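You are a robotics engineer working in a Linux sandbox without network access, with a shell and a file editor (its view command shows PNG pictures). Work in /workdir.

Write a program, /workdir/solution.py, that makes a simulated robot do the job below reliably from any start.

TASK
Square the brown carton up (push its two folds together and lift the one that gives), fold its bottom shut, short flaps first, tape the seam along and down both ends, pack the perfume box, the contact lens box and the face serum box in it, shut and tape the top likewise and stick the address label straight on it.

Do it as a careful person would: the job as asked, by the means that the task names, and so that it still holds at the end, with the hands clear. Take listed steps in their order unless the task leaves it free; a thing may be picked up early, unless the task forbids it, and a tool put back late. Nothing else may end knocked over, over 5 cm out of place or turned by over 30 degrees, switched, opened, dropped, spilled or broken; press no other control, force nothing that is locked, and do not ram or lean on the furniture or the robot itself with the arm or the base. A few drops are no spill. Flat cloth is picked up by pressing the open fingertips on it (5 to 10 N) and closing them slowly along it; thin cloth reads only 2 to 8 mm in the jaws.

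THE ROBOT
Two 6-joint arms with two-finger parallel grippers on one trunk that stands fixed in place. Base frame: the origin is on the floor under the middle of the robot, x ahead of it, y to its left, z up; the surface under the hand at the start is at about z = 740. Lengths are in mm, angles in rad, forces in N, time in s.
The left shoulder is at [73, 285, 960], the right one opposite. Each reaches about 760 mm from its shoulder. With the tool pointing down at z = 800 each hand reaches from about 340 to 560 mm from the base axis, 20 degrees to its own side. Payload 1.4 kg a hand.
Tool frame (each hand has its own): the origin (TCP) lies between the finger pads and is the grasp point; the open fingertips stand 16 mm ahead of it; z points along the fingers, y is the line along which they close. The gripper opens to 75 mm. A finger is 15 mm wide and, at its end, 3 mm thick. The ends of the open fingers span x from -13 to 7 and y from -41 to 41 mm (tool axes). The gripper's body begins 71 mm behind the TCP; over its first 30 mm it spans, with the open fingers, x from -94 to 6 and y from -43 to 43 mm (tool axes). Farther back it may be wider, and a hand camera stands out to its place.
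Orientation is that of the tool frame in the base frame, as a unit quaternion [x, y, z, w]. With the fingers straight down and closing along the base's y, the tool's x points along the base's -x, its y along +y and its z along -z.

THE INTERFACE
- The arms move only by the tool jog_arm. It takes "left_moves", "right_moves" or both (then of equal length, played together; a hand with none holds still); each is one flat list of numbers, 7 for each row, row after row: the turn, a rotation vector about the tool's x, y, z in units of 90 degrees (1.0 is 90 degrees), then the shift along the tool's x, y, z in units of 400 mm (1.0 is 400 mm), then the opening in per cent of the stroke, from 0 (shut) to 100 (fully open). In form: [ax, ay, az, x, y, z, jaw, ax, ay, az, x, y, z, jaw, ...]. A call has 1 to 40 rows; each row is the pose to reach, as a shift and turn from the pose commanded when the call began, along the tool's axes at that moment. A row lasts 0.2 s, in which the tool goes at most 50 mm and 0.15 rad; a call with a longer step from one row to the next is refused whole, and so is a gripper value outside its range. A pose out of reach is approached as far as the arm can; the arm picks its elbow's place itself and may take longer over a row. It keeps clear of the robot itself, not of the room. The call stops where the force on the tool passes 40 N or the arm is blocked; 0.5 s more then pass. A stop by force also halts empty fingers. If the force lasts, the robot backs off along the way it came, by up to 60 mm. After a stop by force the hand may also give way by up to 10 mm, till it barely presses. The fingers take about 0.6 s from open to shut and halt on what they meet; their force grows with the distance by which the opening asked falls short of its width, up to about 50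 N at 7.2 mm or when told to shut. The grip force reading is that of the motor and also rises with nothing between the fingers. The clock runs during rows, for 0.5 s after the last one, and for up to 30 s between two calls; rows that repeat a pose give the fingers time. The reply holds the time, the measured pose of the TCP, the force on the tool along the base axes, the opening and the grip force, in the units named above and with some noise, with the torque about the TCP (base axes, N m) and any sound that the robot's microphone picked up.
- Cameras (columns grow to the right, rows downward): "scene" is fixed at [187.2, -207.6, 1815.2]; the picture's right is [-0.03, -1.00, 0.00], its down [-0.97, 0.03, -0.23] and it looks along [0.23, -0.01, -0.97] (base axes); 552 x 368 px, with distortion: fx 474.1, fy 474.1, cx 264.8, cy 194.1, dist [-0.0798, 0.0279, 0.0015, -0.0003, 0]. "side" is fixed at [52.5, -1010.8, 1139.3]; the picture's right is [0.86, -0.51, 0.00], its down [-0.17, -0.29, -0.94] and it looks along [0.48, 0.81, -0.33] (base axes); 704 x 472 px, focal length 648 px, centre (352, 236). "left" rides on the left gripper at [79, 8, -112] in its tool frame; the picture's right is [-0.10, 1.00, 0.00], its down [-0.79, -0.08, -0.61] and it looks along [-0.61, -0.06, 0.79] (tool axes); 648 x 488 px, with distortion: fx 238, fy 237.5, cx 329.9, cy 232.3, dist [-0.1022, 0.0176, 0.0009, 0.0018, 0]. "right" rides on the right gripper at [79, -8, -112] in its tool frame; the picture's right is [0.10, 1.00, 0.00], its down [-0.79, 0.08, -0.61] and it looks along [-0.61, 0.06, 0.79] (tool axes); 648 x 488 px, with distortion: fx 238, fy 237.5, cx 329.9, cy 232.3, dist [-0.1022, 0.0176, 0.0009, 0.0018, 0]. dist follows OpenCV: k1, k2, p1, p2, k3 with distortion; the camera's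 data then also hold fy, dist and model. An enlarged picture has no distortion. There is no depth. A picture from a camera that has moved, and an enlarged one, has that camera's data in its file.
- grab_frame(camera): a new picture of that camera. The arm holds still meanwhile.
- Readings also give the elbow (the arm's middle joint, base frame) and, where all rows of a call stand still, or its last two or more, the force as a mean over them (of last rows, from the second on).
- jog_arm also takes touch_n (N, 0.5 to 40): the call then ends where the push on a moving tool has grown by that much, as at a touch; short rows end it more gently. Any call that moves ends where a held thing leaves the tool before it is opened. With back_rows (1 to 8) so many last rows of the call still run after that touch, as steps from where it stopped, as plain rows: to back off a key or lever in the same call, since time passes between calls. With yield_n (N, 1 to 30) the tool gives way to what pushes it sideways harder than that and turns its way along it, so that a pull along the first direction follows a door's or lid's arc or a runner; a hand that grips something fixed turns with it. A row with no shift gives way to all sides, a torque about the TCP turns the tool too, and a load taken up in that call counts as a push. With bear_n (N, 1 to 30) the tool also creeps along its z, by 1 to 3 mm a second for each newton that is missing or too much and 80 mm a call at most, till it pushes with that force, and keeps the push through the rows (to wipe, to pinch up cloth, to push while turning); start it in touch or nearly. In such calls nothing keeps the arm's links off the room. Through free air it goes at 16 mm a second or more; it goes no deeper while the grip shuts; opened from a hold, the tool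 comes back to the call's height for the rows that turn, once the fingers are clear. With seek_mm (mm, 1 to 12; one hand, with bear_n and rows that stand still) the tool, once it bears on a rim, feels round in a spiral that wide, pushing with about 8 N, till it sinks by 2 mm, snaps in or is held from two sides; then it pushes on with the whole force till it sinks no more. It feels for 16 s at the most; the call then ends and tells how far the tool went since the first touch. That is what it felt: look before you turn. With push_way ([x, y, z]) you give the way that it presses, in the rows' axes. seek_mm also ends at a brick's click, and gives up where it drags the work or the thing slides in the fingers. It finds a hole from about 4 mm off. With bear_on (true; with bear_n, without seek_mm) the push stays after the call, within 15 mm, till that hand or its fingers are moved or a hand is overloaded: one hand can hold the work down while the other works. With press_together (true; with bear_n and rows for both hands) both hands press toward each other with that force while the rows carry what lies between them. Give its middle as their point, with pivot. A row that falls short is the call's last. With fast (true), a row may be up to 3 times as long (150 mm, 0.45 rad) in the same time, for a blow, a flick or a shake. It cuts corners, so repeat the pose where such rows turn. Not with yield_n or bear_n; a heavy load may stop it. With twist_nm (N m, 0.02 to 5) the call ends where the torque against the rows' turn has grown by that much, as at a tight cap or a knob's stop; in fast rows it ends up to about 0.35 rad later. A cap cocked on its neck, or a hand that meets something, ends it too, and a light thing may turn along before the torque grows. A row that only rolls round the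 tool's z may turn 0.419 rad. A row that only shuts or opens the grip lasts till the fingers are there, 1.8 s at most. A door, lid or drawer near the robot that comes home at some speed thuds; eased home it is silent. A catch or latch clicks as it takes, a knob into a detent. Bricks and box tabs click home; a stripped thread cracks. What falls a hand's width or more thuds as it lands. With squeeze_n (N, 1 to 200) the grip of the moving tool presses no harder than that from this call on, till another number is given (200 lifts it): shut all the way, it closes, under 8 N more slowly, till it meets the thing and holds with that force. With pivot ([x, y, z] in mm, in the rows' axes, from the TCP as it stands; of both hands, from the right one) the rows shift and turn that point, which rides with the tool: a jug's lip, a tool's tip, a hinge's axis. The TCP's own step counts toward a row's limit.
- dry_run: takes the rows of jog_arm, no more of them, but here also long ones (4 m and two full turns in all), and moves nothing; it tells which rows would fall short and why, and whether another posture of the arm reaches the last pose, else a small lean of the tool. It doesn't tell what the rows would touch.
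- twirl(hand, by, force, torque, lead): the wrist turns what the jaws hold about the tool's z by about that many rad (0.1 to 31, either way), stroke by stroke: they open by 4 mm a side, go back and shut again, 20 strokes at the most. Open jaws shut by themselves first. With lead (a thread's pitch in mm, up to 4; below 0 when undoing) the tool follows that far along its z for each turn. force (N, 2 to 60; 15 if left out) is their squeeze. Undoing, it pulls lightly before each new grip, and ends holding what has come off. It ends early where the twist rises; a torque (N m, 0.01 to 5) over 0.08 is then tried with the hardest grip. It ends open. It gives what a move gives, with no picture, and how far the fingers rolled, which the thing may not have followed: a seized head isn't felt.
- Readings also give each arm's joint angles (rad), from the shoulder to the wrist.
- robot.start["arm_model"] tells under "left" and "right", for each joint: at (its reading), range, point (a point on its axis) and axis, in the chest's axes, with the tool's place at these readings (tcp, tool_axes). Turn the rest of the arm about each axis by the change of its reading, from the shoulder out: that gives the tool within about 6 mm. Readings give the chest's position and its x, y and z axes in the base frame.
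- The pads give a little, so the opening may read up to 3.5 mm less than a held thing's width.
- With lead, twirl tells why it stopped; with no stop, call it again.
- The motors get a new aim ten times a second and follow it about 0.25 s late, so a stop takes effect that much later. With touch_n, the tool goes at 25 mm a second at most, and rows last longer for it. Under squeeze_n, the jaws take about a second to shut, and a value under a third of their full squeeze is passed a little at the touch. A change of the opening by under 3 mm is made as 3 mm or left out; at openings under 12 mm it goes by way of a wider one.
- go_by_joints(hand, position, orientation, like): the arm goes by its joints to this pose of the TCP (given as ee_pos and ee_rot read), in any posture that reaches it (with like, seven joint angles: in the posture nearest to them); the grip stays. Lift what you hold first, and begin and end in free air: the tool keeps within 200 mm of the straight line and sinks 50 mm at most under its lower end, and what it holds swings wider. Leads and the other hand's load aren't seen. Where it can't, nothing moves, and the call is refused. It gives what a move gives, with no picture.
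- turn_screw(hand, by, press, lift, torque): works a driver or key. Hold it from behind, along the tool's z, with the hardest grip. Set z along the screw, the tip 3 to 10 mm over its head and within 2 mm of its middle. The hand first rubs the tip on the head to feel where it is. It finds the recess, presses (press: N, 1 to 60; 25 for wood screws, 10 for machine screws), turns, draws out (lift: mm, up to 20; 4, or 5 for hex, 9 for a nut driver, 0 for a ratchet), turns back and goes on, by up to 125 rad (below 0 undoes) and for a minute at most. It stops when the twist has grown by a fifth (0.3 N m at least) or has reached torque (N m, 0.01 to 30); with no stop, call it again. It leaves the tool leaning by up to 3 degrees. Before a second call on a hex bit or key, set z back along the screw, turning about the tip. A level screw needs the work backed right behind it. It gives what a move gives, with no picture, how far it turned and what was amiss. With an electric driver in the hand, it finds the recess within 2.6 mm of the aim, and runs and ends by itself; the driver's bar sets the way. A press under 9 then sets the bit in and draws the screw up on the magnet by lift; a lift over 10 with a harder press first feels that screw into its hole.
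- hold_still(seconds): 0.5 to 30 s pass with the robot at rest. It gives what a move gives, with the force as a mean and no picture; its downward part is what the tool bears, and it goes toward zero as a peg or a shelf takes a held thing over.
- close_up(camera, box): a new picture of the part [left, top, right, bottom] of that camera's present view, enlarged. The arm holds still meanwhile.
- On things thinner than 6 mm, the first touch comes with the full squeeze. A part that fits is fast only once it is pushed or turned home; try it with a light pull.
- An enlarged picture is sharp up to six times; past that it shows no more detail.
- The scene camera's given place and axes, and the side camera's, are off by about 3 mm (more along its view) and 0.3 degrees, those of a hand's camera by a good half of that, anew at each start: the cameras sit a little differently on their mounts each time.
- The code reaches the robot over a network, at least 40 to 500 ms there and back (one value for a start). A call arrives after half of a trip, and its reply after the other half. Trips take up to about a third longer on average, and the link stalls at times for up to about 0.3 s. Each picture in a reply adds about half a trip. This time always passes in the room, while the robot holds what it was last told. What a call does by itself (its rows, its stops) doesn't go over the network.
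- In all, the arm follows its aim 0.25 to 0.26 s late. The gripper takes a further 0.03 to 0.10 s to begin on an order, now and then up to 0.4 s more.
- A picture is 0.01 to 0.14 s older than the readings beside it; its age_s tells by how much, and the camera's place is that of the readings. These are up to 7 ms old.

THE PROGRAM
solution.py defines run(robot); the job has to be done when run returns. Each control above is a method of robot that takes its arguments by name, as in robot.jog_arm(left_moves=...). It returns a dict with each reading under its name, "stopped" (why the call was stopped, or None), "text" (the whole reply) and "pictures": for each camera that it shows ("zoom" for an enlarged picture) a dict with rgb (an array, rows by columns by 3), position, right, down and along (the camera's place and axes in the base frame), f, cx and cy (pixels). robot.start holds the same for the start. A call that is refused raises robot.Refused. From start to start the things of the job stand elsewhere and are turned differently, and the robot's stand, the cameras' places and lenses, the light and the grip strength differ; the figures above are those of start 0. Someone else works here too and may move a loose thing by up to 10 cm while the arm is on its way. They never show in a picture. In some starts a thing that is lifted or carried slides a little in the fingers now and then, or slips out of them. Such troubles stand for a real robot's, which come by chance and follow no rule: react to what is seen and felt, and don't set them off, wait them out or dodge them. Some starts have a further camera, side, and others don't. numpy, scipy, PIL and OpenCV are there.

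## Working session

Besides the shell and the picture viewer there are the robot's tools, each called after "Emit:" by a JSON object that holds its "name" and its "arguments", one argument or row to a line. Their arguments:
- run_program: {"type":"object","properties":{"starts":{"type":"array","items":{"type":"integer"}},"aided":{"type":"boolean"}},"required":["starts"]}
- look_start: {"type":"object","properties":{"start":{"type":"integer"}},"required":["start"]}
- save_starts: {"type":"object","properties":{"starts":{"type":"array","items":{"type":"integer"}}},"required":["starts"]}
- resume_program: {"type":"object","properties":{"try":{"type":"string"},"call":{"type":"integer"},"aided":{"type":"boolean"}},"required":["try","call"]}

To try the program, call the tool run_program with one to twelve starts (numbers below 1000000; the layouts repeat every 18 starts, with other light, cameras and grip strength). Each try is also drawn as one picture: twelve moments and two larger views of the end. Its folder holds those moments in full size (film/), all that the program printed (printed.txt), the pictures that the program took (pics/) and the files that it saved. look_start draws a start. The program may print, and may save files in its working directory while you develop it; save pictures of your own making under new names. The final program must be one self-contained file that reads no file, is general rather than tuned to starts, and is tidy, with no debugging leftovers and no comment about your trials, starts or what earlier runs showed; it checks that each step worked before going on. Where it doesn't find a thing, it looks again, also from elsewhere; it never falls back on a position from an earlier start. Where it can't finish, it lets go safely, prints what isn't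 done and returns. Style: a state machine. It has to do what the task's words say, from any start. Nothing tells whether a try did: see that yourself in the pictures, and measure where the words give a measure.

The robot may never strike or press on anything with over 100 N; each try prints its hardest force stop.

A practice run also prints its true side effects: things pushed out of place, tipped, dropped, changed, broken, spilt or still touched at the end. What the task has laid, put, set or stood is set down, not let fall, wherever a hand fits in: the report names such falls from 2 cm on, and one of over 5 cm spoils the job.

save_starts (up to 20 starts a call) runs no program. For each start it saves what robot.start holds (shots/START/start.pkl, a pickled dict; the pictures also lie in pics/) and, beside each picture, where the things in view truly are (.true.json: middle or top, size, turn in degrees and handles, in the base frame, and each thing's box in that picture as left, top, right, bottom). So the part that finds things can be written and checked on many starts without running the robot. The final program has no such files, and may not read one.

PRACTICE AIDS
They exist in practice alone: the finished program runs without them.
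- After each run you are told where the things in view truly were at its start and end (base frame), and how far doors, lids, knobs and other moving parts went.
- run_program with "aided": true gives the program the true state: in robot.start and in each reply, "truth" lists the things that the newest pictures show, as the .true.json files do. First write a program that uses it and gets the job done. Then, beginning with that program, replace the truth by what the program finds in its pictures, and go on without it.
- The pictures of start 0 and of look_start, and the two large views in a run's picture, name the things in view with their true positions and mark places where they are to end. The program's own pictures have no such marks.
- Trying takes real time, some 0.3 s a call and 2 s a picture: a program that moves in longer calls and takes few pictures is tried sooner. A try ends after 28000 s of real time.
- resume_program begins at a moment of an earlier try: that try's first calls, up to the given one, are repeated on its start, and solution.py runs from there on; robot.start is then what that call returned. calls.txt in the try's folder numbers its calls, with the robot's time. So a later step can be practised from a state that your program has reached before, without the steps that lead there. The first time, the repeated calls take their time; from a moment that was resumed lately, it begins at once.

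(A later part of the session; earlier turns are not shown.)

```bash
cd /workdir; cat dev/carton.py dev/flat.py dev/eyes.py dev/moves.py
```

```text
# ---------------------------------------------------------------- the opened carton

LONG, WIDE, BOARD, FLAP = 210.0, 150.0, 3.6, 76.8
BOTTOM, LID = -1, 1
WALL_HALF, FLAP_HALF = (50.4, 46.8), (102.5, 72.0)
HALF = vec(LONG / 2 + BOARD, WALL_HALF[0] + BOARD / 2, WIDE / 2 + BOARD)


class Carton:
    """Pose and shape. Its frame: origin in the middle, x along the long walls, y toward the lid, z from wall 0 to wall 2.

    Walls 0 and 2 are the long ones, 1 (at +x) and 3 the short ones. skew is the angle between walls 0 and 3;
    flaps[end][wall] is 0 in line with the wall and 90 degrees when shut.
    """

    def __init__(self, T, skew=np.pi / 2, flaps=None):
        self.T, self.skew = T, skew
        self.flaps = {end: np.zeros(4) if flaps is None else np.array(flaps[end], float) for end in (BOTTOM, LID)}

    def copy(self, T=None):
        return Carton(self.T if T is None else T, self.skew, self.flaps)

    def wall(self, i):
        """The middle of a wall's board, its direction round the carton and its outward normal, in the carton's frame."""
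        slant = vec(np.cos(self.skew), 0, np.sin(self.skew))
        along = (X, slant, -X, -slant)[i]
        out = vec(along[2], 0, -along[0])
        middle = (-WIDE / 2 * slant, LONG / 2 * X, WIDE / 2 * slant, -LONG / 2 * X)[i]
        return middle + BOARD / 2 * out, along, out

    def flap(self, end, i, angle=None):
        """The middle of a flap's crease, the crease's direction, the flap's direction and its outer normal."""
        middle, along, out = self.wall(i)
        a = self.flaps[end][i] if angle is None else angle
        return (middle + end * WALL_HALF[i % 2] * Y, along,
                end * Y * np.cos(a) - out * np.sin(a), out * np.cos(a) + end * Y * np.sin(a))

    def panels(self):
        """Walls, bottom flaps and lid flaps as boxes in the base frame."""
        boxes = []
        for i in range(4):
            middle, along, out = self.wall(i)
            boxes.append((pose(np.column_stack([along, np.cross(out, along), out]), middle),
                          vec((LONG, WIDE)[i % 2] / 2, WALL_HALF[i % 2], BOARD / 2)))
        for end in (BOTTOM, LID):
            for i in range(4):
                crease, along, way, out = self.flap(end, i)
                boxes.append((pose(np.column_stack([along, np.cross(out, along), out]), crease + way * FLAP / 2),
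                              vec(FLAP_HALF[i % 2], FLAP / 2, BOARD / 2)))
        return [(self.T @ T, half) for T, half in boxes]

    def without(self, *flaps):
        """The panels but for some flaps, each given as (end, wall), and walls, each given as (0, wall)."""
        gone = [{0: 0, BOTTOM: 4, LID: 8}[end] + i for end, i in flaps]
        return [box for k, box in enumerate(self.panels()) if k not in gone]

    @property
    def middle(self):
        return self.T[:3, 3]

    @property
    def left(self):
        """The level direction along the long walls, toward the robot's left."""
        return unit(self.T[:3, 0] * (1, 1, 0)) * np.sign(self.T[1, 0])

    @property
    def far(self):
        return np.cross(self.left, Z)

    @property
    def yaw(self):
        return np.arctan2(self.far[1], self.far[0]) / DEG

    @property
    def upper(self):
        """The end that points up."""
        return LID if self.T[2, 1] > 0 else BOTTOM

    def facing(self, way):
        """The wall that faces that way."""
        return max(range(4), key=lambda i: self.T[:3, :3] @ self.wall(i)[2] @ way)

    def moved(self, x, y, yaw):
        """The same carton at another place on the table."""
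        return self.copy(pose(rot(Z, (yaw - self.yaw) * DEG) @ self.T[:3, :3], (x, y, self.T[2, 3])))

    def set_down(self, T=None):
        """The carton turned as T, and resting on the table."""
        T = self.T if T is None else T
        low = min(B[2, 3] - np.abs(B[2, :3]) @ half for B, half in self.copy(T).panels())
        return self.copy(shifted(T, (TABLE - low) * Z))

# ---------------------------------------------------------------- the flat carton

# The carton's frame: origin on the table under the middle of the wall that lies undermost, x along
# that wall to the right, y toward the top flaps, z up.
FLAT_OUTLINE = [
    [(-102, -52), (-102, -123.5), (42, -123.5)], [(48, -127.3), (253.5, -127.3), (253.5, -53)],
    [(256.5, -50), (256.5, 50)], [(253.5, 53), (253.5, 127.3), (48, 127.3)],
    [(42, 123.5), (-102, 123.5), (-102, 52)], [(-106, 45), (-106, -45)]]


def flat_edges():
    lines = [[(u, v, min(12.5, 10.8 + 0.035 * u) if u < 45 else 12.5) for u, v in line] for line in FLAT_OUTLINE]
    points, along = (np.vstack(a) for a in zip(*map(edge_points, lines)))
    return points, along, np.cross(along, Z)


def guess_flat(view):
    brown = view.mask(BROWN)
    parts = [(brown, oblong(-106, 256, -126, 126), 2.0), (brown, oblong(-126, 276, -146, 146), -1.29)]
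    C, value = Plan(view, TABLE + 10, 4.0).match(parts, np.arange(-180, 0, 3) * DEG)
    return C if value > 0.75 else None


def fit_flat(view, C):
    """The flat carton's pose from a picture whose camera is known."""
    x, share, _ = fit_edges(view, flat_edges(), view.tint(BROWN), lambda x: inv(slid(C, x)) @ view.T,
                            (1, 1, 0.005), (14, 7, 4))
    return slid(C, x), share


def fit_camera(view, C, reaches=(32, 20, 10, 5, 3)):
    """A camera's pose from its picture of the flat carton."""
    start = inv(C) @ view.T
    x, share, normal = fit_edges(view, flat_edges(), view.tint(BROWN), lambda x: nudged(start, x),
                                 (0.005,) * 3 + (1,) * 3, reaches)
    return nudged(view.T, x), share, normal

# ---------------------------------------------------------------- cameras and calibration

PARK = {LEFT: pose(down(72), (160, 600, 975)), RIGHT: pose(down(-72), (160, -600, 975))}
FIX_SPREAD = np.r_[np.full(6, 2.5 * DEG), 10, 10, 6]
MODEL_SPREAD = np.r_[np.full(3, 0.25 * DEG), np.full(3, 1.2)]


class Eyes:
    """Takes pictures and gives each its camera's true pose."""

    def __init__(self, robot, arms):
        self.robot, self.arms = robot, arms
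        pictures = robot.start["pictures"]
        self.mount = {h: inv(arms.raw(h)) @ View(pictures[h]).T for h in HANDS}
        self.lens = {name: View(pictures[name]) for name in (*HANDS, "scene")}
        self.white = {}

    def look(self, camera):
        reply = self.robot.grab_frame(camera=camera)
        data = reply["pictures"][camera]
        if camera not in HANDS:
            view = View(data)
            self.white[camera] = view.white
            return view
        raw = View(data, white=np.ones(3)).T @ inv(self.mount[camera])
        view = View(data, self.arms.true(camera, raw) @ self.mount[camera])
        view.raw, view.mount = raw, self.mount[camera]
        view.hidden = own_hand(view, self.arms.gap(camera))
        return view

    def zoom(self, point, radius):
        """An enlarged scene picture round a point."""
        lens = self.lens["scene"]
        middle = lens.project(point)
        half = radius * lens.f[0] / np.linalg.norm(lens.T[:3, 3] - point) * vec(1.3, 1)
        box = np.r_[np.maximum(middle - half, 0), np.minimum(middle + half, lens.size)]
        reply = self.robot.close_up(camera="scene", box=[int(v) for v in box])
        return View(reply["pictures"]["zoom"], white=self.white["scene"])

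    def sight(self, point):
        """An enlarged picture for finding the carton in, but for what the arms hide."""
        view = self.zoom(point, 200)
        balls = []
        for hand in HANDS:
            _, joints, _ = chain(hand, self.arms.solve(hand, self.arms.at(hand))[0])
            balls += [self.arms.balls(hand), [np.r_[joints[1] + s * (joints[2] - joints[1]), 45] for s in np.linspace(0, 1, 6)]]
        return Sight(view, covered(view, np.vstack(balls)))

    def viewpoints(self, hand, middle, boxes, count=7):
        """Poses from which the hand's camera sees a point, unlike enough to tell all joint offsets apart."""
        arms, others = self.arms, self.arms.balls(OTHER[hand])
        choices = []
        for _ in range(4000):
            R = down(*arms.random.uniform((-100, -40, -55), (100, 40, 55)))
            sight = R @ unit(vec(-0.33, 0, 1.0))
            T = placed(R, middle - sight * arms.random.uniform(250, 360), self.mount[hand][:3, 3])
            if sight[2] < -0.6 and 200 < T[0, 3] < 540 and arms.solve(hand, T)[1] > 0.15:
                if arms.room(hand, T, boxes, others) > 60:
                    choices.append((T, self.sensitivity(hand, T)))
            if len(choices) == 60:
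                break
        known, chosen = np.eye(9), []
        for _ in range(min(count, len(choices))):
            T, J = choices.pop(int(np.argmax([np.linalg.slogdet(known + J.T @ J)[1] for _, J in choices])))
            known += J.T @ J
            chosen.append(T)
        return sorted(chosen, key=lambda T: arms.solve(hand, T)[0][5])

    def sensitivity(self, hand, T):
        base = self.arms.true(hand, T, np.zeros(9)) @ self.mount[hand]
        moved = [self.arms.true(hand, T, step) @ self.mount[hand] for step in np.diag(FIX_SPREAD) / 10]
        return np.array([difference(base, M) / MODEL_SPREAD for M in moved]).T * 10

    def calibrate(self, hand, sights):
        """Fits the arm's offsets to sights: (tool pose read, camera pose seen, that fit's normal matrix).

        Returns each sight's misfit.
        """
        spreads = [np.linalg.inv(normal / 9 + 1e-6 * np.eye(6)) + np.diag(MODEL_SPREAD ** 2) for _, _, normal in sights]
        weights = [np.linalg.inv(np.linalg.cholesky(spread)) for spread in spreads]

        def misses(x):
            rows = [weight @ difference(seen, self.arms.true(hand, raw, x * FIX_SPREAD) @ self.mount[hand])
                    for (raw, seen, _), weight in zip(sights, weights)]
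            return np.concatenate(rows + [x])

        fit = least_squares(misses, self.arms.fix[hand] / FIX_SPREAD, loss="soft_l1", f_scale=2.0)
        self.arms.fix[hand] = fit.x * FIX_SPREAD
        return np.linalg.norm(fit.fun[:-9].reshape(-1, 6), axis=1)


def difference(A, B):
    """The turn and shift that lead from A to B, in A's axes."""
    D = inv(A) @ B
    return np.r_[rotvec(D[:3, :3]), D[:3, 3]]

# ---------------------------------------------------------------- choosing postures

Posture = namedtuple("Posture", "spare at")


def choices(*ranges):
    """All combinations, those of early entries first."""
    indices = sorted(product(*(range(len(r)) for r in ranges)), key=sum)
    return [tuple(r[i] for r, i in zip(ranges, index)) for index in indices]


def score(arms, hand, steps, gap, others, enough, beat):
    """The least of reach margin (in half degrees) and clearance (mm) over steps: (pose, boxes to avoid, boxes the tip may touch)."""
    worst = enough
    for T, _, _ in steps:
        worst = min(worst, arms.solve(hand, T)[1] / DEG * 2 - 6)
        if worst <= beat:
            return worst
    for T, avoid, touch in steps:
        balls = arms.balls(hand, T, gap)
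        depth = (balls[:, :3] - T[:3, 3]) @ T[:3, 2] + balls[:, 3]
        hind = balls[(depth < -12) | (np.arange(len(balls)) >= 2 * len(FINGER))]
        worst = min(worst, clearance(balls, avoid + BODY), clearance(hind, touch + [TOP]), own_clearance(hand, T, balls))
        if others is not None:
            worst = min(worst, ball_clearance(balls, others) - 10)
        if worst <= beat:
            break
    return worst


def choose(arms, hand, at, options, steps, gap, enough, others=None):
    """Of the postures at(option, ...), the first whose steps have enough room, else the one with most."""
    top = Posture(-np.inf, None)
    for option in options:
        posture = partial(at, option)
        spare = score(arms, hand, steps(posture), gap, others, enough, top.spare)
        if spare > top.spare:
            top = Posture(spare, posture)
        if spare >= enough:
            break
    return top


def need(posture, what, least=0.0):
    """A posture's poses, if it has room."""
    if posture.spare < least:
        raise Trouble(f"no room to {what}")
    return posture.at


def leaning(away, lean, x):
    """Tool axes pointing down, the hand leaning by so many degrees toward a level direction."""
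    return frame(-Z * np.cos(lean * DEG) - away * np.sin(lean * DEG), x)
```

```bash
cd /workdir; cat dev/fold.py dev/turn.py dev/gun.py
```

```text
# ---------------------------------------------------------------- folding one end

OVERFOLD, ROLLED, GABLE = 150.0, 78.0, 45.0


def hold_posture(arms, K, hand, boxes):
    """A pinch from above on the near long flap; at(bend, back)."""
    end, i = K.upper, K.facing(-K.far)

    def at(option, bend, back=0):
        lean, aside, flip = option
        crease, along, way, _ = K.flap(end, i, bend * DEG)
        own = along * np.sign(K.T[:3, :3] @ along @ K.left) * SIDE[hand]
        z = -way * np.cos(lean * DEG) - own * np.sin(lean * DEG)
        return K.T @ placed(frame(z, flip * own), crease + way * (FLAP - 32 + back) + own * aside)

    def steps(at):
        now = K.flaps[end][i] / DEG
        return [(at(*step), boxes, K.without((end, i))) for step in ((now, 50), (now, 0), (-17, 0))]

    return choose(arms, hand, at, choices((35, 45, 25, 55), (40, 55, 25), (1, -1)), steps, 40, 15)


def splay_posture(arms, K, boxes, others):
    """The right fingertips inside the far long flap; at(gap, radius)."""
    end, i = K.upper, K.facing(K.far)

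    def at(option, gap, radius=55):
        lean, pitch, spin, aside = option
        crease, _, way, out = K.flap(end, i)
        R = rot(K.left, -pitch * DEG) @ leaning(-K.left, lean, -K.left) @ rot(Z, -spin * DEG)
        return placed(R, apply(K.T, crease + way * radius - out * (BOARD / 2 + 2 + gap)) - K.left * aside, (-1.5, 0, 16))

    def steps(at):
        return [(at(30, 95), boxes + K.panels(), []), (at(20), boxes, K.without((end, i))),
                (at(-25), boxes, K.without((end, i))), (at(-70, 43), [], [])]

    options = choices((20, 10, 30), (25, 35, 15), (0, 20, -20, 40, -40), (20, 0, 35))
    return choose(arms, RIGHT, at, options, steps, 0, 12, others)


def short_posture(arms, K, hand, boxes, others):
    """Fingertips on a short flap, close to the held long one; at(bend, gap, inset)."""
    end, own = K.upper, SIDE[hand] * K.left
    i, near = K.facing(own), K.facing(-K.far)
    square = K.copy()
    square.skew = np.pi / 2
    square.T = shifted(K.T, K.T[:3, :3] @ (K.wall(near)[0] - square.wall(near)[0]))

    def at(option, bend, gap=0, inset=9):
        first, last, pitch, spin = option
        crease, _, way, out = square.flap(end, i, bend * DEG)
        lean = np.interp(bend, (0, 90, OVERFOLD), (first, last, 4))
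        inset = np.interp(bend, (60, 120), (inset, 20))
        R = rot(K.left, -pitch * DEG) @ leaning(own, lean, -K.far) @ rot(Z, spin * DEG * SIDE[hand])
        return placed(R, apply(square.T, crease + way * 55 + out * (BOARD / 2 + 1.5 + gap)) + K.far * (inset - WIDE / 2), (5, 0, 16))

    def steps(at):
        rest = square.without((end, i), (end, near), (0, near))
        return [(at(0, 30, 20), boxes + K.panels(), [])] + [(at(b), boxes, rest) for b in np.linspace(0, OVERFOLD, 5)]

    return choose(arms, hand, at, choices((40, 30, 50), (25, 15, 30), (-3, -8, 0), (0, 8, -8)), steps, 0, 8, others)


def corner_posture(arms, K, i, boxes, goal=ROLLED):
    """The left hand's pinch on the corner of a long flap; at(bend, back, carton)."""
    end = K.upper

    def at(lean, bend, back=0, carton=K):
        crease, along, way, _ = K.flap(end, i, bend * DEG)
        own = along * np.sign(K.T[:3, :3] @ along @ K.left)
        R = frame(-way * np.cos(lean * DEG) - own * np.sin(lean * DEG), -way)
        return carton.T @ placed(R, crease + way * 56 + own * (FLAP_HALF[0] - 22), (0, 0, 10 + back))

    def steps(at):
        now, rest = K.flaps[end][i] / DEG, K.without((end, i))
        return ([(at(now, 45), boxes, rest), (at(GABLE, 45), boxes, rest)]
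                + [(at(b), boxes, rest) for b in np.linspace(now, goal, 4)])

    return choose(arms, LEFT, at, (75, 68, 82), steps, 4, 4)


def folding_spare(arms, K, boxes, shorts=True):
    """The least room that the hands have in folding the upper end of a carton that stands there."""
    spare = []
    for hand in HANDS if shorts else ():
        hold = hold_posture(arms, K, hand, boxes)
        others = arms.balls(hand, hold.at(-5), 4)
        spare += [hold.spare - 8, short_posture(arms, K, OTHER[hand], boxes, others).spare - 4]
        if hand == LEFT:
            spare.append(splay_posture(arms, K, boxes, others).spare - 6)
        if min(spare) < -10:
            return min(spare)
    K = K.copy()
    K.flaps[K.upper][[1, 3]] = np.pi / 2
    for way in (-K.far, K.far):
        spare.append(corner_posture(arms, K, K.facing(way), boxes).spare + 2)
        K.flaps[K.upper][K.facing(way)] = GABLE * DEG
    return min(spare)


def pinch(arms, hand, above, on, boxes, opening, squeeze):
    """Takes the board between the fingers."""
    arms.grip(hand, opening, squeeze_n=200)
    arms.travel(hand, above, boxes, keep=12)
    arms.move(hand, on, speed=70)
    arms.grip(hand, 0, squeeze_n=squeeze)
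    note("pinch", hand, arms.gap(hand), arms.miss(hand))
    if not 0.6 < arms.gap(hand) < 6:
        arms.grip(hand, opening, squeeze_n=200)
        arms.move(hand, above, speed=70)
        raise Trouble(f"the {hand} hand didn't get hold of the flap")


def splay(arms, K, hold, boxes):
    """Bends both long flaps outward, so that the short ones pass between them."""
    at = need(splay_posture(arms, K, boxes, arms.balls(LEFT)), "bend the far flap outward")
    arms.grip(RIGHT, 0, squeeze_n=200)
    arms.travel(RIGHT, at(30, 95), boxes + K.panels(), keep=10)
    arms.move(RIGHT, at(15), at(0), speed=60)
    push = [shifted(at(0), d * K.far - d * d / 400 * Z) for d in (20, 40, 55, 70)]
    arms.follow({RIGHT: push, LEFT: [hold(b) for b in (-8, -11, -14, -17)]}, speed=50)
    note("splayed", arms.miss(RIGHT), arms.miss(LEFT))
    arms.follow({RIGHT: push[2::-1] + [at(15), at(30, 95)], LEFT: [hold(b) for b in (-14, -11, -8, -5)]}, speed=70)
    K.flaps[K.upper][K.facing(K.far)] = -2 * DEG


def fold_short(arms, K, hand, boxes):
    """Pushes a short flap well into the carton and keeps it there, so that it springs back to about level."""
    at = need(short_posture(arms, K, hand, boxes, arms.balls(OTHER[hand])), "fold a short flap")
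    i = K.facing(SIDE[hand] * K.left)
    now = min(K.flaps[K.upper][i] / DEG, 70)
    arms.grip(hand, 0, squeeze_n=200)
    arms.travel(hand, at(now, 30, 20), boxes + K.panels(), keep=10)
    for first, last in ((now, 45), (max(now, 45), 90), (90, OVERFOLD)):
        if first < last:
            arms.move(hand, *[at(b) for b in np.linspace(first, last, 5)], speed=50)
            note("short", last, arms.miss(hand), arms.felt(hand, TIP))
    arms.rest(10)
    arms.move(hand, at(130), at(110), at(90), at(70), at(55, 25), speed=60)
    K.flaps[K.upper][i] = 87 * DEG


def fold_shorts(arms, K, hand, boxes):
    """One hand holds the carton by the near long flap while the other folds the short flap on its side."""
    end, near = K.upper, K.facing(-K.far)
    hold = need(hold_posture(arms, K, OTHER[hand], boxes), "hold the carton")
    now = K.flaps[end][near] / DEG
    pinch(arms, OTHER[hand], hold(now, 50), hold(now), boxes + K.panels(), 45, 30)
    arms.move(OTHER[hand], hold(-5), speed=40)
    K.flaps[end][near] = -5 * DEG
    try:
        if hand == RIGHT:
            splay(arms, K, hold, boxes)
        fold_short(arms, K, hand, boxes)
    finally:
        arms.move(OTHER[hand], hold(-2), speed=40)
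        arms.grip(OTHER[hand], 40, squeeze_n=200)
        arms.move(OTHER[hand], hold(-2, 50), speed=80)
        K.flaps[end][near] = -2 * DEG


def fold_long(arms, K, i, boxes):
    """Rolls a long flap down by its corner, so far that it stays half shut."""
    at = need(corner_posture(arms, K, i, boxes), "fold a long flap", -4)
    now = K.flaps[K.upper][i] / DEG
    pinch(arms, LEFT, at(now, 45), at(now), boxes + K.panels(), 30, 35)
    for bend in (12, 24, 36, 48, 60, 70, ROLLED, ROLLED):
        if bend > now:
            arms.press_through({LEFT: [at(bend)]})
            note("long", bend, arms.miss(LEFT), arms.miss(LEFT, at(bend)))
    arms.rest(8)
    arms.press_through({LEFT: [at(65), at(55), at(48)]})
    arms.move(LEFT, at(GABLE), speed=40)
    arms.grip(LEFT, 22, squeeze_n=200)
    arms.move(LEFT, at(GABLE, 45), speed=60)
    K.flaps[K.upper][i] = GABLE * DEG

# ---------------------------------------------------------------- carrying the carton between the fingertips

TIP_CORNERS = np.array([(x, y, 16) for x in (-8, 5) for y in (-3, 3)], float)
CLAMP = 12.0


def on_end_wall(hand, point, yaw, lean, way, gap=0, roll=0):
    """Shut fingertips at the hand's end of the carton, on the axis through a point."""
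    far, left = rot(Z, yaw * DEG + 1e-9).T[:2]
    own = SIDE[hand] * left
    away = own * np.cos(way * DEG) - far * np.sin(way * DEG)
    R = rot(left, roll * DEG + 1e-9) @ leaning(away, lean, np.cross(Z, away) * SIDE[hand])
    corner = TIP_CORNERS[np.argmax(TIP_CORNERS @ R.T @ (1e-3 * R[:, 0] - own))]
    return placed(R, point + own * (HALF[0] + gap), corner)


def clamping(arms, hand, T, yaw, force):
    return arms.exerting(hand, T, (TIP, -force * SIDE[hand] * rot(Z, yaw * DEG + 1e-9)[:, 1]))


def carry_way(K, N):
    """Where the fingertips' axis goes, as (point, yaw), and where the carton is meanwhile."""
    stations = [(K, 0)] + [(K.moved(*(K.middle + s * (N.middle - K.middle))[:2], K.yaw + s * (N.yaw - K.yaw)), 22)
                           for s in (0, 0.5, 1)] + [(N, 0)]
    return [(M.middle + (34 + up) * Z, M.yaw, M.copy(shifted(M.T, up * Z))) for M, up in stations]


def carry_posture(arms, K, N, hand, boxes):
    """at(station, gap) for carrying the carton from K to N."""
    way = carry_way(K, N)

    def at(option, n, gap=0):
        return on_end_wall(hand, *way[n][:2], *option, gap)

    def steps(at):
        return ([(at(n, 22), boxes + way[n][2].panels(), []) for n in (0, -1)]
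                + [(at(n), boxes, way[n][2].panels()) for n in (0, 2, -1)]
                + [(clamping(arms, hand, at(n), way[n][1], CLAMP), [], []) for n in (1, -2)])

    return choose(arms, hand, at, choices((48, 42, 55, 62), (15, 0, 30, 45, -15)), steps, 0, 8)


def carry(arms, K, N, boxes):
    """Lifts the carton a little between the two hands and sets it down as N."""
    way = carry_way(K, N)
    at = {h: need(carry_posture(arms, K, N, h, boxes), "carry the carton") for h in HANDS}

    def go(stations, force, speed, gap=0):
        arms.follow({h: [clamping(arms, h, at[h](n, gap), way[n][1], force) for n in stations] for h in HANDS}, speed, 0.4)

    for hand in HANDS:
        arms.grip(hand, 0, squeeze_n=200)
        arms.travel(hand, at[hand](0, 22), boxes + K.panels(), keep=12)
    go([0], 0, 40)
    go([0], CLAMP, 30)
    go([1], CLAMP, 100)
    go([2, 3], CLAMP, 80)
    go([4], CLAMP, 40)
    go([4], 0, 40)
    go([4], 0, 50, 22)

# ---------------------------------------------------------------- the tape gun

# The gun's frame: origin on the table under its middle as it lies on its side, x toward its nose, z along the roll's axis.
ROLL, ROLLER, BLADE, GUN_WEIGHT = vec(36, 7, 54), vec(142, -52, 28), vec(131, -27, 28), (vec(30, 0, 26), 5.5)
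HANDLE, HANDLE_GAP, CORE, ROLL_RIM = (vec(-92, -20, 29), vec(63, 10.5, 13.5)), (15, 30), 36.2, 54.6
GUN_BALLS = np.array([(36 + 30 * np.cos(a), 7 + 30 * np.sin(a), z, 24) for a in np.arange(8) * np.pi / 4 for z in (20, 38)]
                     + [(x, -20, 29, 15) for x in (-140, -115, -90, -65, -40)] + [(100, -22, z, 14) for z in (12, 42)], float)
TAPING_GRIP = pose(frame(vec(np.sin(17 * DEG), 0, -np.cos(17 * DEG)), X), (-52, -20, 24))


def guess_gun(view):
    red, amber = view.mask(RED), view.mask(AMBER)
    parts = [(red, disc(36, 7, 34), 0.4), (red, oblong(-145, -40, -28, -12), 0.4), (amber, disc(36, 7, 54), 0.4)]
    G, value = Plan(view, TABLE + 45, 3.0, (200, -900), (850, -150)).match(parts, np.arange(-90, 91, 5) * DEG)
    return G if value > 0.6 else None


def fit_gun(view, G, reaches=(14, 7, 4)):
    """The pose of the gun that lies on the table, and the share of its edges that were found."""
    edges = joined_edges(ring_edges(ROLL, CORE), box_edges(*HANDLE, apply(inv(G), view.T[:3, 3])))
    x, share, _ = fit_edges(view, edges, view.tint(RED), lambda x: inv(slid(G, x)) @ view.T, (1, 1, 0.01), reaches, 0.08)
    return slid(G, x), share


def fit_grip(view, grip, lifted):
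    """The tool's pose in the frame of the gun that it holds, and the share of the roll's edges that were found.

    On the table the gun lies level; once lifted it may turn and slide between the pads.
    """
    free = (np.eye(6) * vec(0, 0.01, 0, 1, 1, 1))[[1, 3, 4, 5] if lifted else [3, 4, 5]]
    core = ring_edges(ROLL, CORE)
    for edges, reaches in ((core, (30, 16, 8)), (joined_edges(core, ring_edges(ROLL, ROLL_RIM)), (8, 4, 3))):
        x, share, _ = fit_edges(view, edges, view.tint(RED), lambda x: nudged(grip, x @ free) @ view.mount,
                                np.ones(len(free)), reaches, 0.1)
        grip = nudged(grip, x @ free)
    return grip, share


def carried(grip, balls):
    """A thing's balls in the frame of the tool that holds it."""
    return np.column_stack([apply(inv(grip), balls[:, :3]), balls[:, 3]])


def gun_box(G):
    return G @ pose(np.eye(3), (0, 0, 29)), vec(155, 64, 29)


def holding_gun(arms, G, grip):
    """The aim at which the right hand holds the gun at G."""
    return arms.exerting(RIGHT, G @ grip, (apply(inv(grip), GUN_WEIGHT[0]), GUN_WEIGHT[1] * Z))


def check_grip(arms, eyes, grip):
    """How the gun sits in the hand now."""
    if not HANDLE_GAP[0] < arms.gap(RIGHT) < HANDLE_GAP[1]:
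        arms.load[RIGHT] = None
        raise Trouble("the tape gun has left the hand")
    seen, share = fit_grip(eyes.look(RIGHT), grip, True)
    grip = seen if share > 0.2 else grip
    arms.load[RIGHT] = carried(grip, GUN_BALLS)
    return grip


def take_gun(arms, eyes, G, grip, boxes):
    """Lifts the gun by its handle. Returns where it lay and how it sits in the hand."""
    arms.grip(RIGHT, 55, squeeze_n=200)
    arms.travel(RIGHT, shifted(G @ grip, 70 * Z), boxes + [gun_box(G)], keep=15)
    G, share = fit_gun(eyes.look(RIGHT), G, (24, 12, 6, 3))
    if share < 0.35:
        raise Trouble("the tape gun isn't where it was")
    arms.move(RIGHT, G @ grip, speed=60)
    arms.settle({RIGHT: G @ grip})
    arms.grip(RIGHT, 0)
    arms.rest()
    grip = fit_grip(eyes.look(RIGHT), grip, False)[0]
    arms.move(RIGHT, *[holding_gun(arms, shifted(G, up * Z), grip) for up in (0, 25)], speed=40)
    return G, check_grip(arms, eyes, grip)


def put_gun(arms, eyes, G, grip, boxes):
    """Lays the gun on its side at G."""
    arms.travel(RIGHT, holding_gun(arms, shifted(G, 45 * Z), grip), boxes, keep=15)
    grip = check_grip(arms, eyes, grip)
    arms.move(RIGHT, holding_gun(arms, shifted(G, 3 * Z), grip), speed=50)
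    arms.move(RIGHT, G @ grip, speed=20)
    arms.grip(RIGHT, 50)
    arms.load[RIGHT] = None
    arms.shift(RIGHT, 70 * Z, speed=60)
```

```bash
cd /workdir; cat dev/tape.py dev/label.py dev/exp0.py dev/things.py dev/x_dev.py
```

```text
# ---------------------------------------------------------------- taping

PAST_END, TAIL, HEELED = HALF[0] + 12, 46.0, 60.0


def gun_at(K, s, u, beta):
    """The gun with its roller s to the left of the carton's middle and u over its top, tilted by beta from hanging."""
    nose = -Z * np.cos(beta * DEG) - K.left * np.sin(beta * DEG)
    return placed(frame(-K.far, nose), K.middle + s * K.left + (HALF[1] + u) * Z, ROLLER)


def straddle_posture(arms, K, boxes):
    """The open left hand astride the seam; at(height)."""

    def at(lean, up):
        return placed(leaning(K.left, lean, K.left), K.middle + 60 * K.left + (WALL_HALF[0] + BOARD / 2 + up) * Z, (5, 0, 16))

    return choose(arms, LEFT, at, (35, 45, 25), lambda at: [(at(up), boxes, []) for up in (70, 0)], 75, 12)


def pin_posture(arms, K, grip, boxes):
    """The left fingertips on the far flap, out of the gun's way; at(height)."""
    sweep = np.vstack([arms.balls(RIGHT, gun_at(K, *stop) @ grip, 22) for stop in
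                       ((0, 12, 0), (50, 12, 10), (100, 5, 30), (125, 10, 46), (120, -55, 50), (125, -55, 15))])

    def at(option, up):
        s, lean, way, spin = option
        away = K.left * np.cos(way * DEG) + K.far * np.sin(way * DEG)
        return placed(leaning(away, lean, away) @ rot(Z, spin * DEG), K.middle + s * K.left + 56 * K.far + (HALF[1] + up) * Z, (3, 0, 16))

    options = choices((20, 0, 40), (45, 38), (45, 60, 75), (-45, -70, -90))
    return choose(arms, LEFT, at, options, lambda at: [(at(up), boxes, []) for up in (30, -12)], 0, 20, sweep)


def taping_spare(arms, K, boxes):
    """The least room that the hands have in taping a carton that stands there."""
    held, arms.load[RIGHT] = arms.load[RIGHT], carried(TAPING_GRIP, GUN_BALLS)
    stops = ((-160, -45, -30), (-PAST_END, -TAIL, -30), (-PAST_END, 25, -15), (-60, 12, -6), (0, 12, 0), (45, 12, 10), (95, 12, 30),
             (PAST_END + 10, 15, 50), (PAST_END - 25, -TAIL, HEELED), (PAST_END, -TAIL, 26), (HALF[0] + 45, 60, 15))
    steps = [(gun_at(K, *stop) @ TAPING_GRIP, boxes, []) for stop in stops]
    spare = [score(arms, RIGHT, steps, 22, None, 20, -np.inf) - 8]
    if spare[0] > -10:
        spare += [straddle_posture(arms, K, boxes).spare - 6, pin_posture(arms, K, TAPING_GRIP, boxes).spare - 10]
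    arms.load[RIGHT] = held
    return min(spare)


class Taper:
    """Lays one strip with the gun in the right hand, from the right end wall over the seam to the left one.

    A stop of the roller is (s, u, beta, along, up): its place as in gun_at, and its push in newtons.
    """

    def __init__(self, arms, eyes, K, grip, boxes):
        self.arms, self.eyes, self.K, self.grip, self.boxes = arms, eyes, K, grip, boxes
        self.axes = np.column_stack([K.far, K.left, Z])
        self.aside = 0.0

    def aim(self, s, u, beta, along=0, up=0):
        pushes = (GUN_WEIGHT[0], GUN_WEIGHT[1] * Z), (ROLLER, along * self.K.left + up * Z)
        T = shifted(gun_at(self.K, s, u, beta), self.aside * self.K.far) @ self.grip
        return self.arms.exerting(RIGHT, T, *[(apply(inv(self.grip), p), force) for p, force in pushes])

    def lead(self, *stop, speed=30):
        """Takes the roller to a stop and tells where it got to: beyond the seam, to the left, above the top."""
        arms = self.arms
        if arms.move(RIGHT, self.aim(*stop), speed=speed):
            raise Trouble("the tape gun met something")
        where = (apply(arms.at(RIGHT) @ inv(self.grip), ROLLER) - self.K.middle) @ self.axes - HALF[1] * Z
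        self.aside -= 0.4 * np.clip(where[0], -6, 6)
        self.grip = check_grip(arms, self.eyes, self.grip)
        G = arms.at(RIGHT) @ inv(self.grip)
        where = (apply(G, ROLLER) - self.K.middle) @ self.axes - HALF[1] * Z
        note("roller", np.round(stop).astype(int), where, (G[:3, 2] @ self.axes)[1:] / DEG, "grip", difference(TAPING_GRIP, self.grip)[1] / DEG, self.grip[[0, 2], 3], self.aside)
        return where

    def reach(self, s, u, beta, way, there):
        """Leads the roller on, against the tape's pull, till it is there."""
        for pull in (0.5, 2, 3.5, 5):
            if there(self.lead(s, u, beta, *np.multiply(way, pull))):
                return
        raise Trouble("the roller didn't get round the corner")

    def flatten(self):
        arms = self.arms
        at = need(straddle_posture(arms, self.K, self.boxes), "hold the flaps down")
        arms.grip(LEFT, STROKE, squeeze_n=200)
        arms.travel(LEFT, at(75), self.boxes + self.K.panels(), keep=10)
        for up, gap in ((40, 75), (28, 72), (18, 62), (9, 50), (3, 40), (0, 36)):
            arms.jaw[LEFT] = gap / STROKE * 100
            arms.press_through({LEFT: [at(up)]})
        arms.move(LEFT, arms.exerting(LEFT, arms.aim(LEFT), (TIP, -9 * Z)), speed=40)
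        note("flat", arms.miss(LEFT, at(0)) @ self.axes, arms.felt(LEFT, TIP) @ self.axes)
        self.K.flaps[self.K.upper][:] = np.pi / 2
        return at

    def stick(self):
        """Presses the tape's end on the right wall and rolls up it; the tape is heard once it holds."""
        for push in (6, 8, 11):
            self.lead(-PAST_END - 22, -TAIL, -30, speed=60)
            self.lead(-PAST_END - 10, -TAIL, -30, speed=60)
            self.arms.heard = ""
            self.lead(-PAST_END, -TAIL, -30, push, 0)
            self.lead(-PAST_END, -26, -26, push, 1)
            self.lead(-PAST_END, -8, -22, push - 1, 1.5)
            if "rip" in self.arms.heard:
                return
        raise Trouble("the tape didn't stick to the end wall")

    def pin(self):
        """Moves the left hand out of the seam's way, and holds the carton down with it."""
        arms = self.arms
        at = need(pin_posture(arms, self.K, self.grip, self.boxes), "hold the carton down")
        arms.grip(LEFT, 0)
        arms.travel(LEFT, at(30), self.boxes + self.K.panels(), keep=10)
        arms.move(LEFT, at(2), speed=50)
        before = arms.miss(LEFT, at(0))
        arms.move(LEFT, arms.exerting(LEFT, at(0), (TIP, -15 * Z)), speed=40)
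        sway = (arms.miss(LEFT, at(0)) - before) @ self.K.far
        note("pin", before @ self.axes, arms.miss(LEFT, at(0)) @ self.axes, arms.felt(LEFT, TIP) @ self.axes)
        if abs(sway) > 6 and self.K.upper == BOTTOM:
            self.K.T = shifted(self.K.T, sway * self.K.far)
        return at

    def cut(self):
        """Tips the gun till its blade bites."""
        self.arms.heard = ""
        for beta in (48, 40, 32, 24):
            blade = gun_at(self.K, 0, 0, beta)[:3, :3] @ (BLADE - ROLLER) @ self.K.left
            self.lead(HALF[0] + max(12, -blade), -TAIL, beta, -4.5, -1.5, speed=40)
            if "snap" in self.arms.heard:
                return

    def lay(self):
        arms = self.arms
        arms.travel(RIGHT, self.aim(-160, -TAIL, -30), self.boxes + self.K.panels(), keep=20)
        astride = self.flatten()
        self.grip = check_grip(arms, self.eyes, self.grip)
        self.stick()
        self.reach(-PAST_END, 20, -15, (0, 1), lambda where: where[2] > 15)
        self.reach(-100, 18, -12, (1, 0.3), lambda where: where[1] > -106 and where[2] > 11)
        for s in (-95, -72, -48, -24, 0):
            self.lead(s, 12, s / 10, 0.7, -7)
        arms.move(LEFT, shifted(astride(45), 15 * self.K.left), speed=60)
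        pin = self.pin()
        for s, beta in ((24, 5), (48, 12), (72, 21), (94, 30)):
            self.lead(s, 12, beta, 0.7, -7)
        self.lead(102, 13, 36, 0.7, 0)
        self.reach(PAST_END + 6, 13, 50, (1, 0), lambda where: where[1] > PAST_END + 2)
        self.reach(PAST_END + 6, -3, HEELED, (0.3, -1), lambda where: where[2] < 0)
        for u in (-10, -28, -TAIL):
            self.lead(PAST_END, u, HEELED, -6, -1.5)
        self.cut()
        self.lead(HALF[0] + 55, -TAIL, 30)
        self.lead(HALF[0] + 55, 60, 20, speed=60)
        arms.travel(RIGHT, self.aim(-100, 60, -10), self.boxes + self.K.panels(), keep=20)
        arms.move(LEFT, pin(30), speed=50)

# ---------------------------------------------------------------- the address label

BITE = 14.0


def pinching_label(L, pitch, flip, back=0, up=0):
    """The fingers over and under the label's end, pointing down by pitch."""
    R = frame(L[:3, 0] * np.cos(pitch * DEG) - Z * np.sin(pitch * DEG), flip * L[:3, 1])
    return placed(R, apply(L, (BITE - LABEL_HALF[0] - back, 0, up)))


def label_place(K, hand):
    """Where the label belongs: along the seam, on the near flap, its pinched end toward the hand."""
    return pose(frame(Z, -SIDE[hand] * K.left), K.middle - 36 * K.far + HALF[1] * Z)


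def laying_way(L, pitch, flip):
    """The pinch's way down, on which the drooping end touches first and then stays."""
    return [pinching_label(L, pitch, flip, reach - 86, up) for reach, up in
            ((59, 90), (59, 62), (69, 48), (77, 34), (82, 20), (84, 10), (84, 5))]


def smoothing_posture(arms, L, hand, K, boxes, others, span):
    """Fingertips on the label; at(x, height)."""
    own = SIDE[hand] * K.left

    def at(option, x, up=0):
        lean, pitch, flip = option
        R = rot(K.left, -pitch * DEG) @ leaning(own, lean, flip * own)
        return placed(R, apply(L, (x, 0, up)), (5 if flip > 0 else -8, 0, 16))

    return choose(arms, hand, at, choices((35, 25, 45, 15), (0,), (1, -1)),
                  lambda at: [(at(x, up), boxes, []) for x in span for up in (30, 0)], 40, 12, others)
def run(robot):
    g=Rig(robot,('057','i'));a=g.a;K=g.m['K']
    def park(*hs):
        for h in hs: a.travel(h,PARK[h],boxes+K.panels())
    G=pose(rot(Z,22*DEG),(457,-492,740));boxes=g.boxes(tuple(GOODS)+('gun',))
    def dry(q):
        D=inv(a.sent[RIGHT])@chain(RIGHT,np.array(q)*DEG)[0]
        t=g.r.dry_run(right_moves=[float(v) for v in(*rotvec(D[:3,:3])/(np.pi/2),*D[:3,3]/400,50)])['text'];return 'B' if 'body' in t else '.' if 'short' not in t else t[:90]
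    for q0 in(20,80,90,97,105):
        log(q0,[''.join(dry((q0,q1,q2,q3,q4,q5)) for q4 in(150,158,162,166,170)) for q1,q2,q3,q5 in((16,119,8,-14),(13,135,-37,-44),(20,140,-47,-47))])
    for k in range(3):
        G,H=take_gun(a,g.e,G,TAPING_GRIP,boxes+K.panels());a.move(RIGHT,holding_gun(a,shifted(G,90*Z),H),speed=60);H=check_grip(a,g.e,H);log('grip',difference(TAPING_GRIP,H)/vec(DEG,DEG,DEG,1,1,1))
        if apart(H,TAPING_GRIP)[0]<9: break
        put_gun(a,g.e,G,H,boxes+K.panels())
    t=Taper(a,g.e,K,H,boxes)
    t.lay();put_gun(a,g.e,G,t.grip,boxes+K.panels());boxes=g.boxes(tuple(GOODS));park(*HANDS);K=g.see(K,'taped',(15,15,6,0,0,0,0,0));g.zoom('side',K.middle,130,'side');g.ck('m')
    h=LEFT
    L=pose(rot(Z,-28*DEG),(535,101,815))
    feeder=[block(564,86,-28*DEG,(120,118,75))];boxes=g.boxes(tuple(GOODS)+('address label','label feeder'))+feeder
    at=lambda back=0,up=0:pinching_label(L,30,1,back,up)
    a.grip(h,26,squeeze_n=200);a.travel(h,at(45),boxes+K.panels(),keep=12);a.move(h,at(8),speed=40);a.settle({h:at(8)})
    a.move(h,shifted(a.aim(h),8*L[:3,0]),speed=40)
    a.grip(h,0);a.move(h,at(0,45),speed=30);a.move(h,at(0,120),speed=60)
    P=label_place(K,h);way=laying_way(P,30,1);a.load[h]=np.array([(x,0,z,22) for x in(-15,15) for z in(35,60,85)],float)
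    a.travel(h,way[0],boxes+K.panels(),keep=20);a.settle({h:way[0]});g.snap('held',h);a.load[h]=None
    off=a.aim(h)@inv(way[0]);way=[off@T for T in way]
    a.move(h,*way[1:],speed=30)
    o=OTHER[h];at=need(smoothing_posture(a,P,o,K,boxes,a.balls(h),(10,42)),'press')
    a.grip(o,36);a.travel(o,at(10,30),boxes+K.panels(),keep=12)
    def dab(x,stay=False):
        a.move(o,at(x,12),at(x,1),a.exerting(o,at(x),(TIP,-6*Z)),speed=40);note('press',x,a.miss(o,at(x))@P[:3,:3],a.felt(o,TIP))
        if not stay: a.move(o,at(x,1),at(x,12),speed=40)
    dab(40);dab(10,True)
    a.move(h,shifted(a.aim(h),4*Z),jaws={h:16});a.rest()
    a.shift(h,-40*P[:3,0],speed=30);a.shift(h,50*Z);park(h);g.zoom('side',P[:3,3],70,'out')
    a.move(o,at(10,1),at(10,12),speed=40)
    at=need(smoothing_posture(a,P,o,K,boxes,a.balls(h),(10,-42)),'press')
    dab(-18);dab(-42);a.move(o,at(-42,40))
    park(o);g.zoom('side',P[:3,3],70,'end');K=g.see(K,'end',(15,15,6,0,0,0,0,0));pickle.dump(g.zoom('scene',K.middle+50*Z,140,'end'),open('end.pkl','wb'));log('target',P[:3,3],K.yaw,g.things()['address label']);g.ck('q')

# ---------------------------------------------------------------- the table, the goods and the label in pictures

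GOODS = {"face serum box": (GREEN, vec(92, 34, 34)), "contact lens box": (BLUE, vec(96, 44, 26)),
         "perfume box": (PINK, vec(88, 46, 36))}
# The label's frame: origin in its middle, x along it away from the end that overhangs its feeder, z up.
LABEL_HALF, LABEL_LEVEL, FEEDER = vec(50, 30), 815.0, (vec(33, 0, -37.5), vec(60, 59, 37.5))


def shows(view, mask, points):
    """The share of the points in view that lie in a mask, and the share that are in view."""
    px = view.project(points)
    px = px[view.inside(px, 1)].round().astype(int)
    if view.hidden is not None:
        px = px[~view.hidden[px[:, 1], px[:, 0]]]
    return mask[px[:, 1], px[:, 0]].sum() / max(len(px), 1), len(px) / len(points)


def face(T, x0, x1, y0, y1, z):
    """Points on a rectangle of a thing."""
    return apply(T, [(x, y, z) for x in np.linspace(x0, x1, 12) for y in np.linspace(y0, y1, 7)])


def table_edges(view):
    """The x of the table's front edge and the y of its left one, or of where it goes out of sight."""
    plan = Plan(view, TABLE, 4.0, (120, -700), (700, 560))
    bare = (plan.of((np.linalg.norm(view.chroma, axis=2) < 0.09) & (view.grey > 0.74)) > 0.5) & plan.seen
    bare = cv2.morphologyEx(bare.astype(np.uint8), cv2.MORPH_OPEN, np.ones((4, 4), np.uint8))
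    _, labels, stats, _ = cv2.connectedComponentsWithStats(bare)
    bare = stats[labels, 4] * (labels > 0) > 500
    fronts, lefts = bare.argmax(1)[bare.any(1)], len(bare) - bare[::-1].argmax(0)[bare.any(0)]
    return plan.origin[:2] + plan.step * vec(np.percentile(fronts, 25), np.percentile(lefts, 70))


def guess_good(view, name, floor=TABLE, low=(150, -480), high=(720, 520)):
    """A box's pose and half sizes, roughly."""
    colour, size = GOODS[name]
    mask, (a, b) = view.mask(colour), size[:2] / 2
    parts = [(mask, oblong(-a, a, -b, b), 1.6), (mask, oblong(-a - 20, a + 20, -b - 20, b + 20), -1.2)]
    B, value = Plan(view, floor + size[2] * 0.7, 2.5, low, high).match(parts, np.arange(0, 180, 6) * DEG)
    return (pose(B[:3, :3], (*B[:2, 3], floor + size[2] / 2)), size / 2) if value > 0.3 else None


def fit_good(view, name, box):
    """The box as it lies, on its broad side or on its narrow one, and the share of its outline that was found."""
    colour, size = GOODS[name]
    floor, fits = box[0][2, 3] - box[1][2], []
    for half, bonus in ((size / 2, 0.1), (size[[0, 2, 1]] / 2, 0)):
        B = pose(box[0][:3, :3], (*box[0][:2, 3], floor + half[2]))
        edges = box_edges(np.zeros(3), half, apply(inv(B), view.T[:3, 3]), 3.0)
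        x, share, _ = fit_edges(view, edges, view.tint(colour), lambda x: inv(slid(B, x)) @ view.T, (1, 1, 0.02), (24, 12, 6, 4), 0.08)
        fits.append((share + bonus, (slid(B, x), half), share))
    return max(fits, key=lambda fit: fit[0])[1:]


def guess_label(view):
    """The label on its dark feeder, roughly."""
    dark, white = view.grey < 0.42, (view.grey > 0.6) & (np.linalg.norm(view.chroma, axis=2) < 0.15)
    parts = [(dark, oblong(-22, 88, 36, 54), 0.3), (dark, oblong(-22, 88, -54, -36), 0.3), (dark, oblong(56, 88, -54, 54), 0.3),
             (white, oblong(-46, 46, -26, 26), 0.5)]
    L, value = Plan(view, LABEL_LEVEL, 3.0, (300, -350), (780, 420)).match(parts, np.arange(-72, 73, 4) * DEG)
    return shifted(L, (LABEL_LEVEL - TABLE) * Z) if value > 1.1 else None


def fit_label(view, L, image, outline):
    """The label's pose from some of its outline, and the share of that which was found."""
    points, along = edge_points([(*corner, 0) for corner in outline], 2.5)
    x, share, _ = fit_edges(view, (points, along, np.cross(along, Z)), image, lambda x: inv(slid(L, x)) @ view.T,
                            (1, 1, 0.02), (16, 8, 4), 0.15)
    return slid(L, x), share


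def fit_fed_label(view, L):
    """As fit_label, from the edges that stand out against the feeder."""
    a, b = LABEL_HALF
    solid = cv2.morphologyEx(view.grey, cv2.MORPH_CLOSE, np.ones((7, 7), np.uint8))
    return fit_label(view, L, solid, ((-15, -b), (a, -b), (a, b), (-15, b)))


def feeder_box(L):
    return L @ pose(np.eye(3), FEEDER[0]), FEEDER[1]
def standing(x,y,yaw,up,xsign=-1):
    ux=rot(Z,yaw*DEG+1e-9)@(xsign*Y);K=Carton(pose(np.column_stack([ux,up*Z,np.cross(ux,up*Z)]),(x,y,0)))
    if up>0: K.flaps[BOTTOM][:]=90*DEG
    return K.set_down()
def watch(g,h,point,sights,boxes,ds=(220,180,260,300),off=.3):
    a=g.a
    for sight,d,yaw in choices(sights,ds,sorted(range(-180,180,15),key=abs)):
        T=pose(frame(sight,rot(Z,yaw*DEG)@-Y)@rot(X,-off),point-unit(sight)*d)@inv(g.e.mount[h])
        if a.solve(h,T)[1]>0.1 and a.room(h,T,boxes,a.balls(OTHER[h]))>25:
            try: return a.travel(h,T,boxes,keep=10,jaws={h:100})
            except Trouble as x: log(x)
    log('no view')
def snap(s,tag,h):
    r=s.r.grab_frame(camera=h);keep(r['pictures'][h]['rgb'],tag)
    pickle.dump(dict(pic=r['pictures'][h],truth=r.get('truth'),tools={h:(s.a.at(h),s.a.gap(h),s.a.load[h]) for h in HANDS},mount=s.e.mount,K=s.m.get('K') and (s.m['K'].T,s.m['K'].skew,s.m['K'].flaps)),open(f'h{_k[0]:03d}_{tag}.pkl','wb'))
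Rig.snap=snap
```

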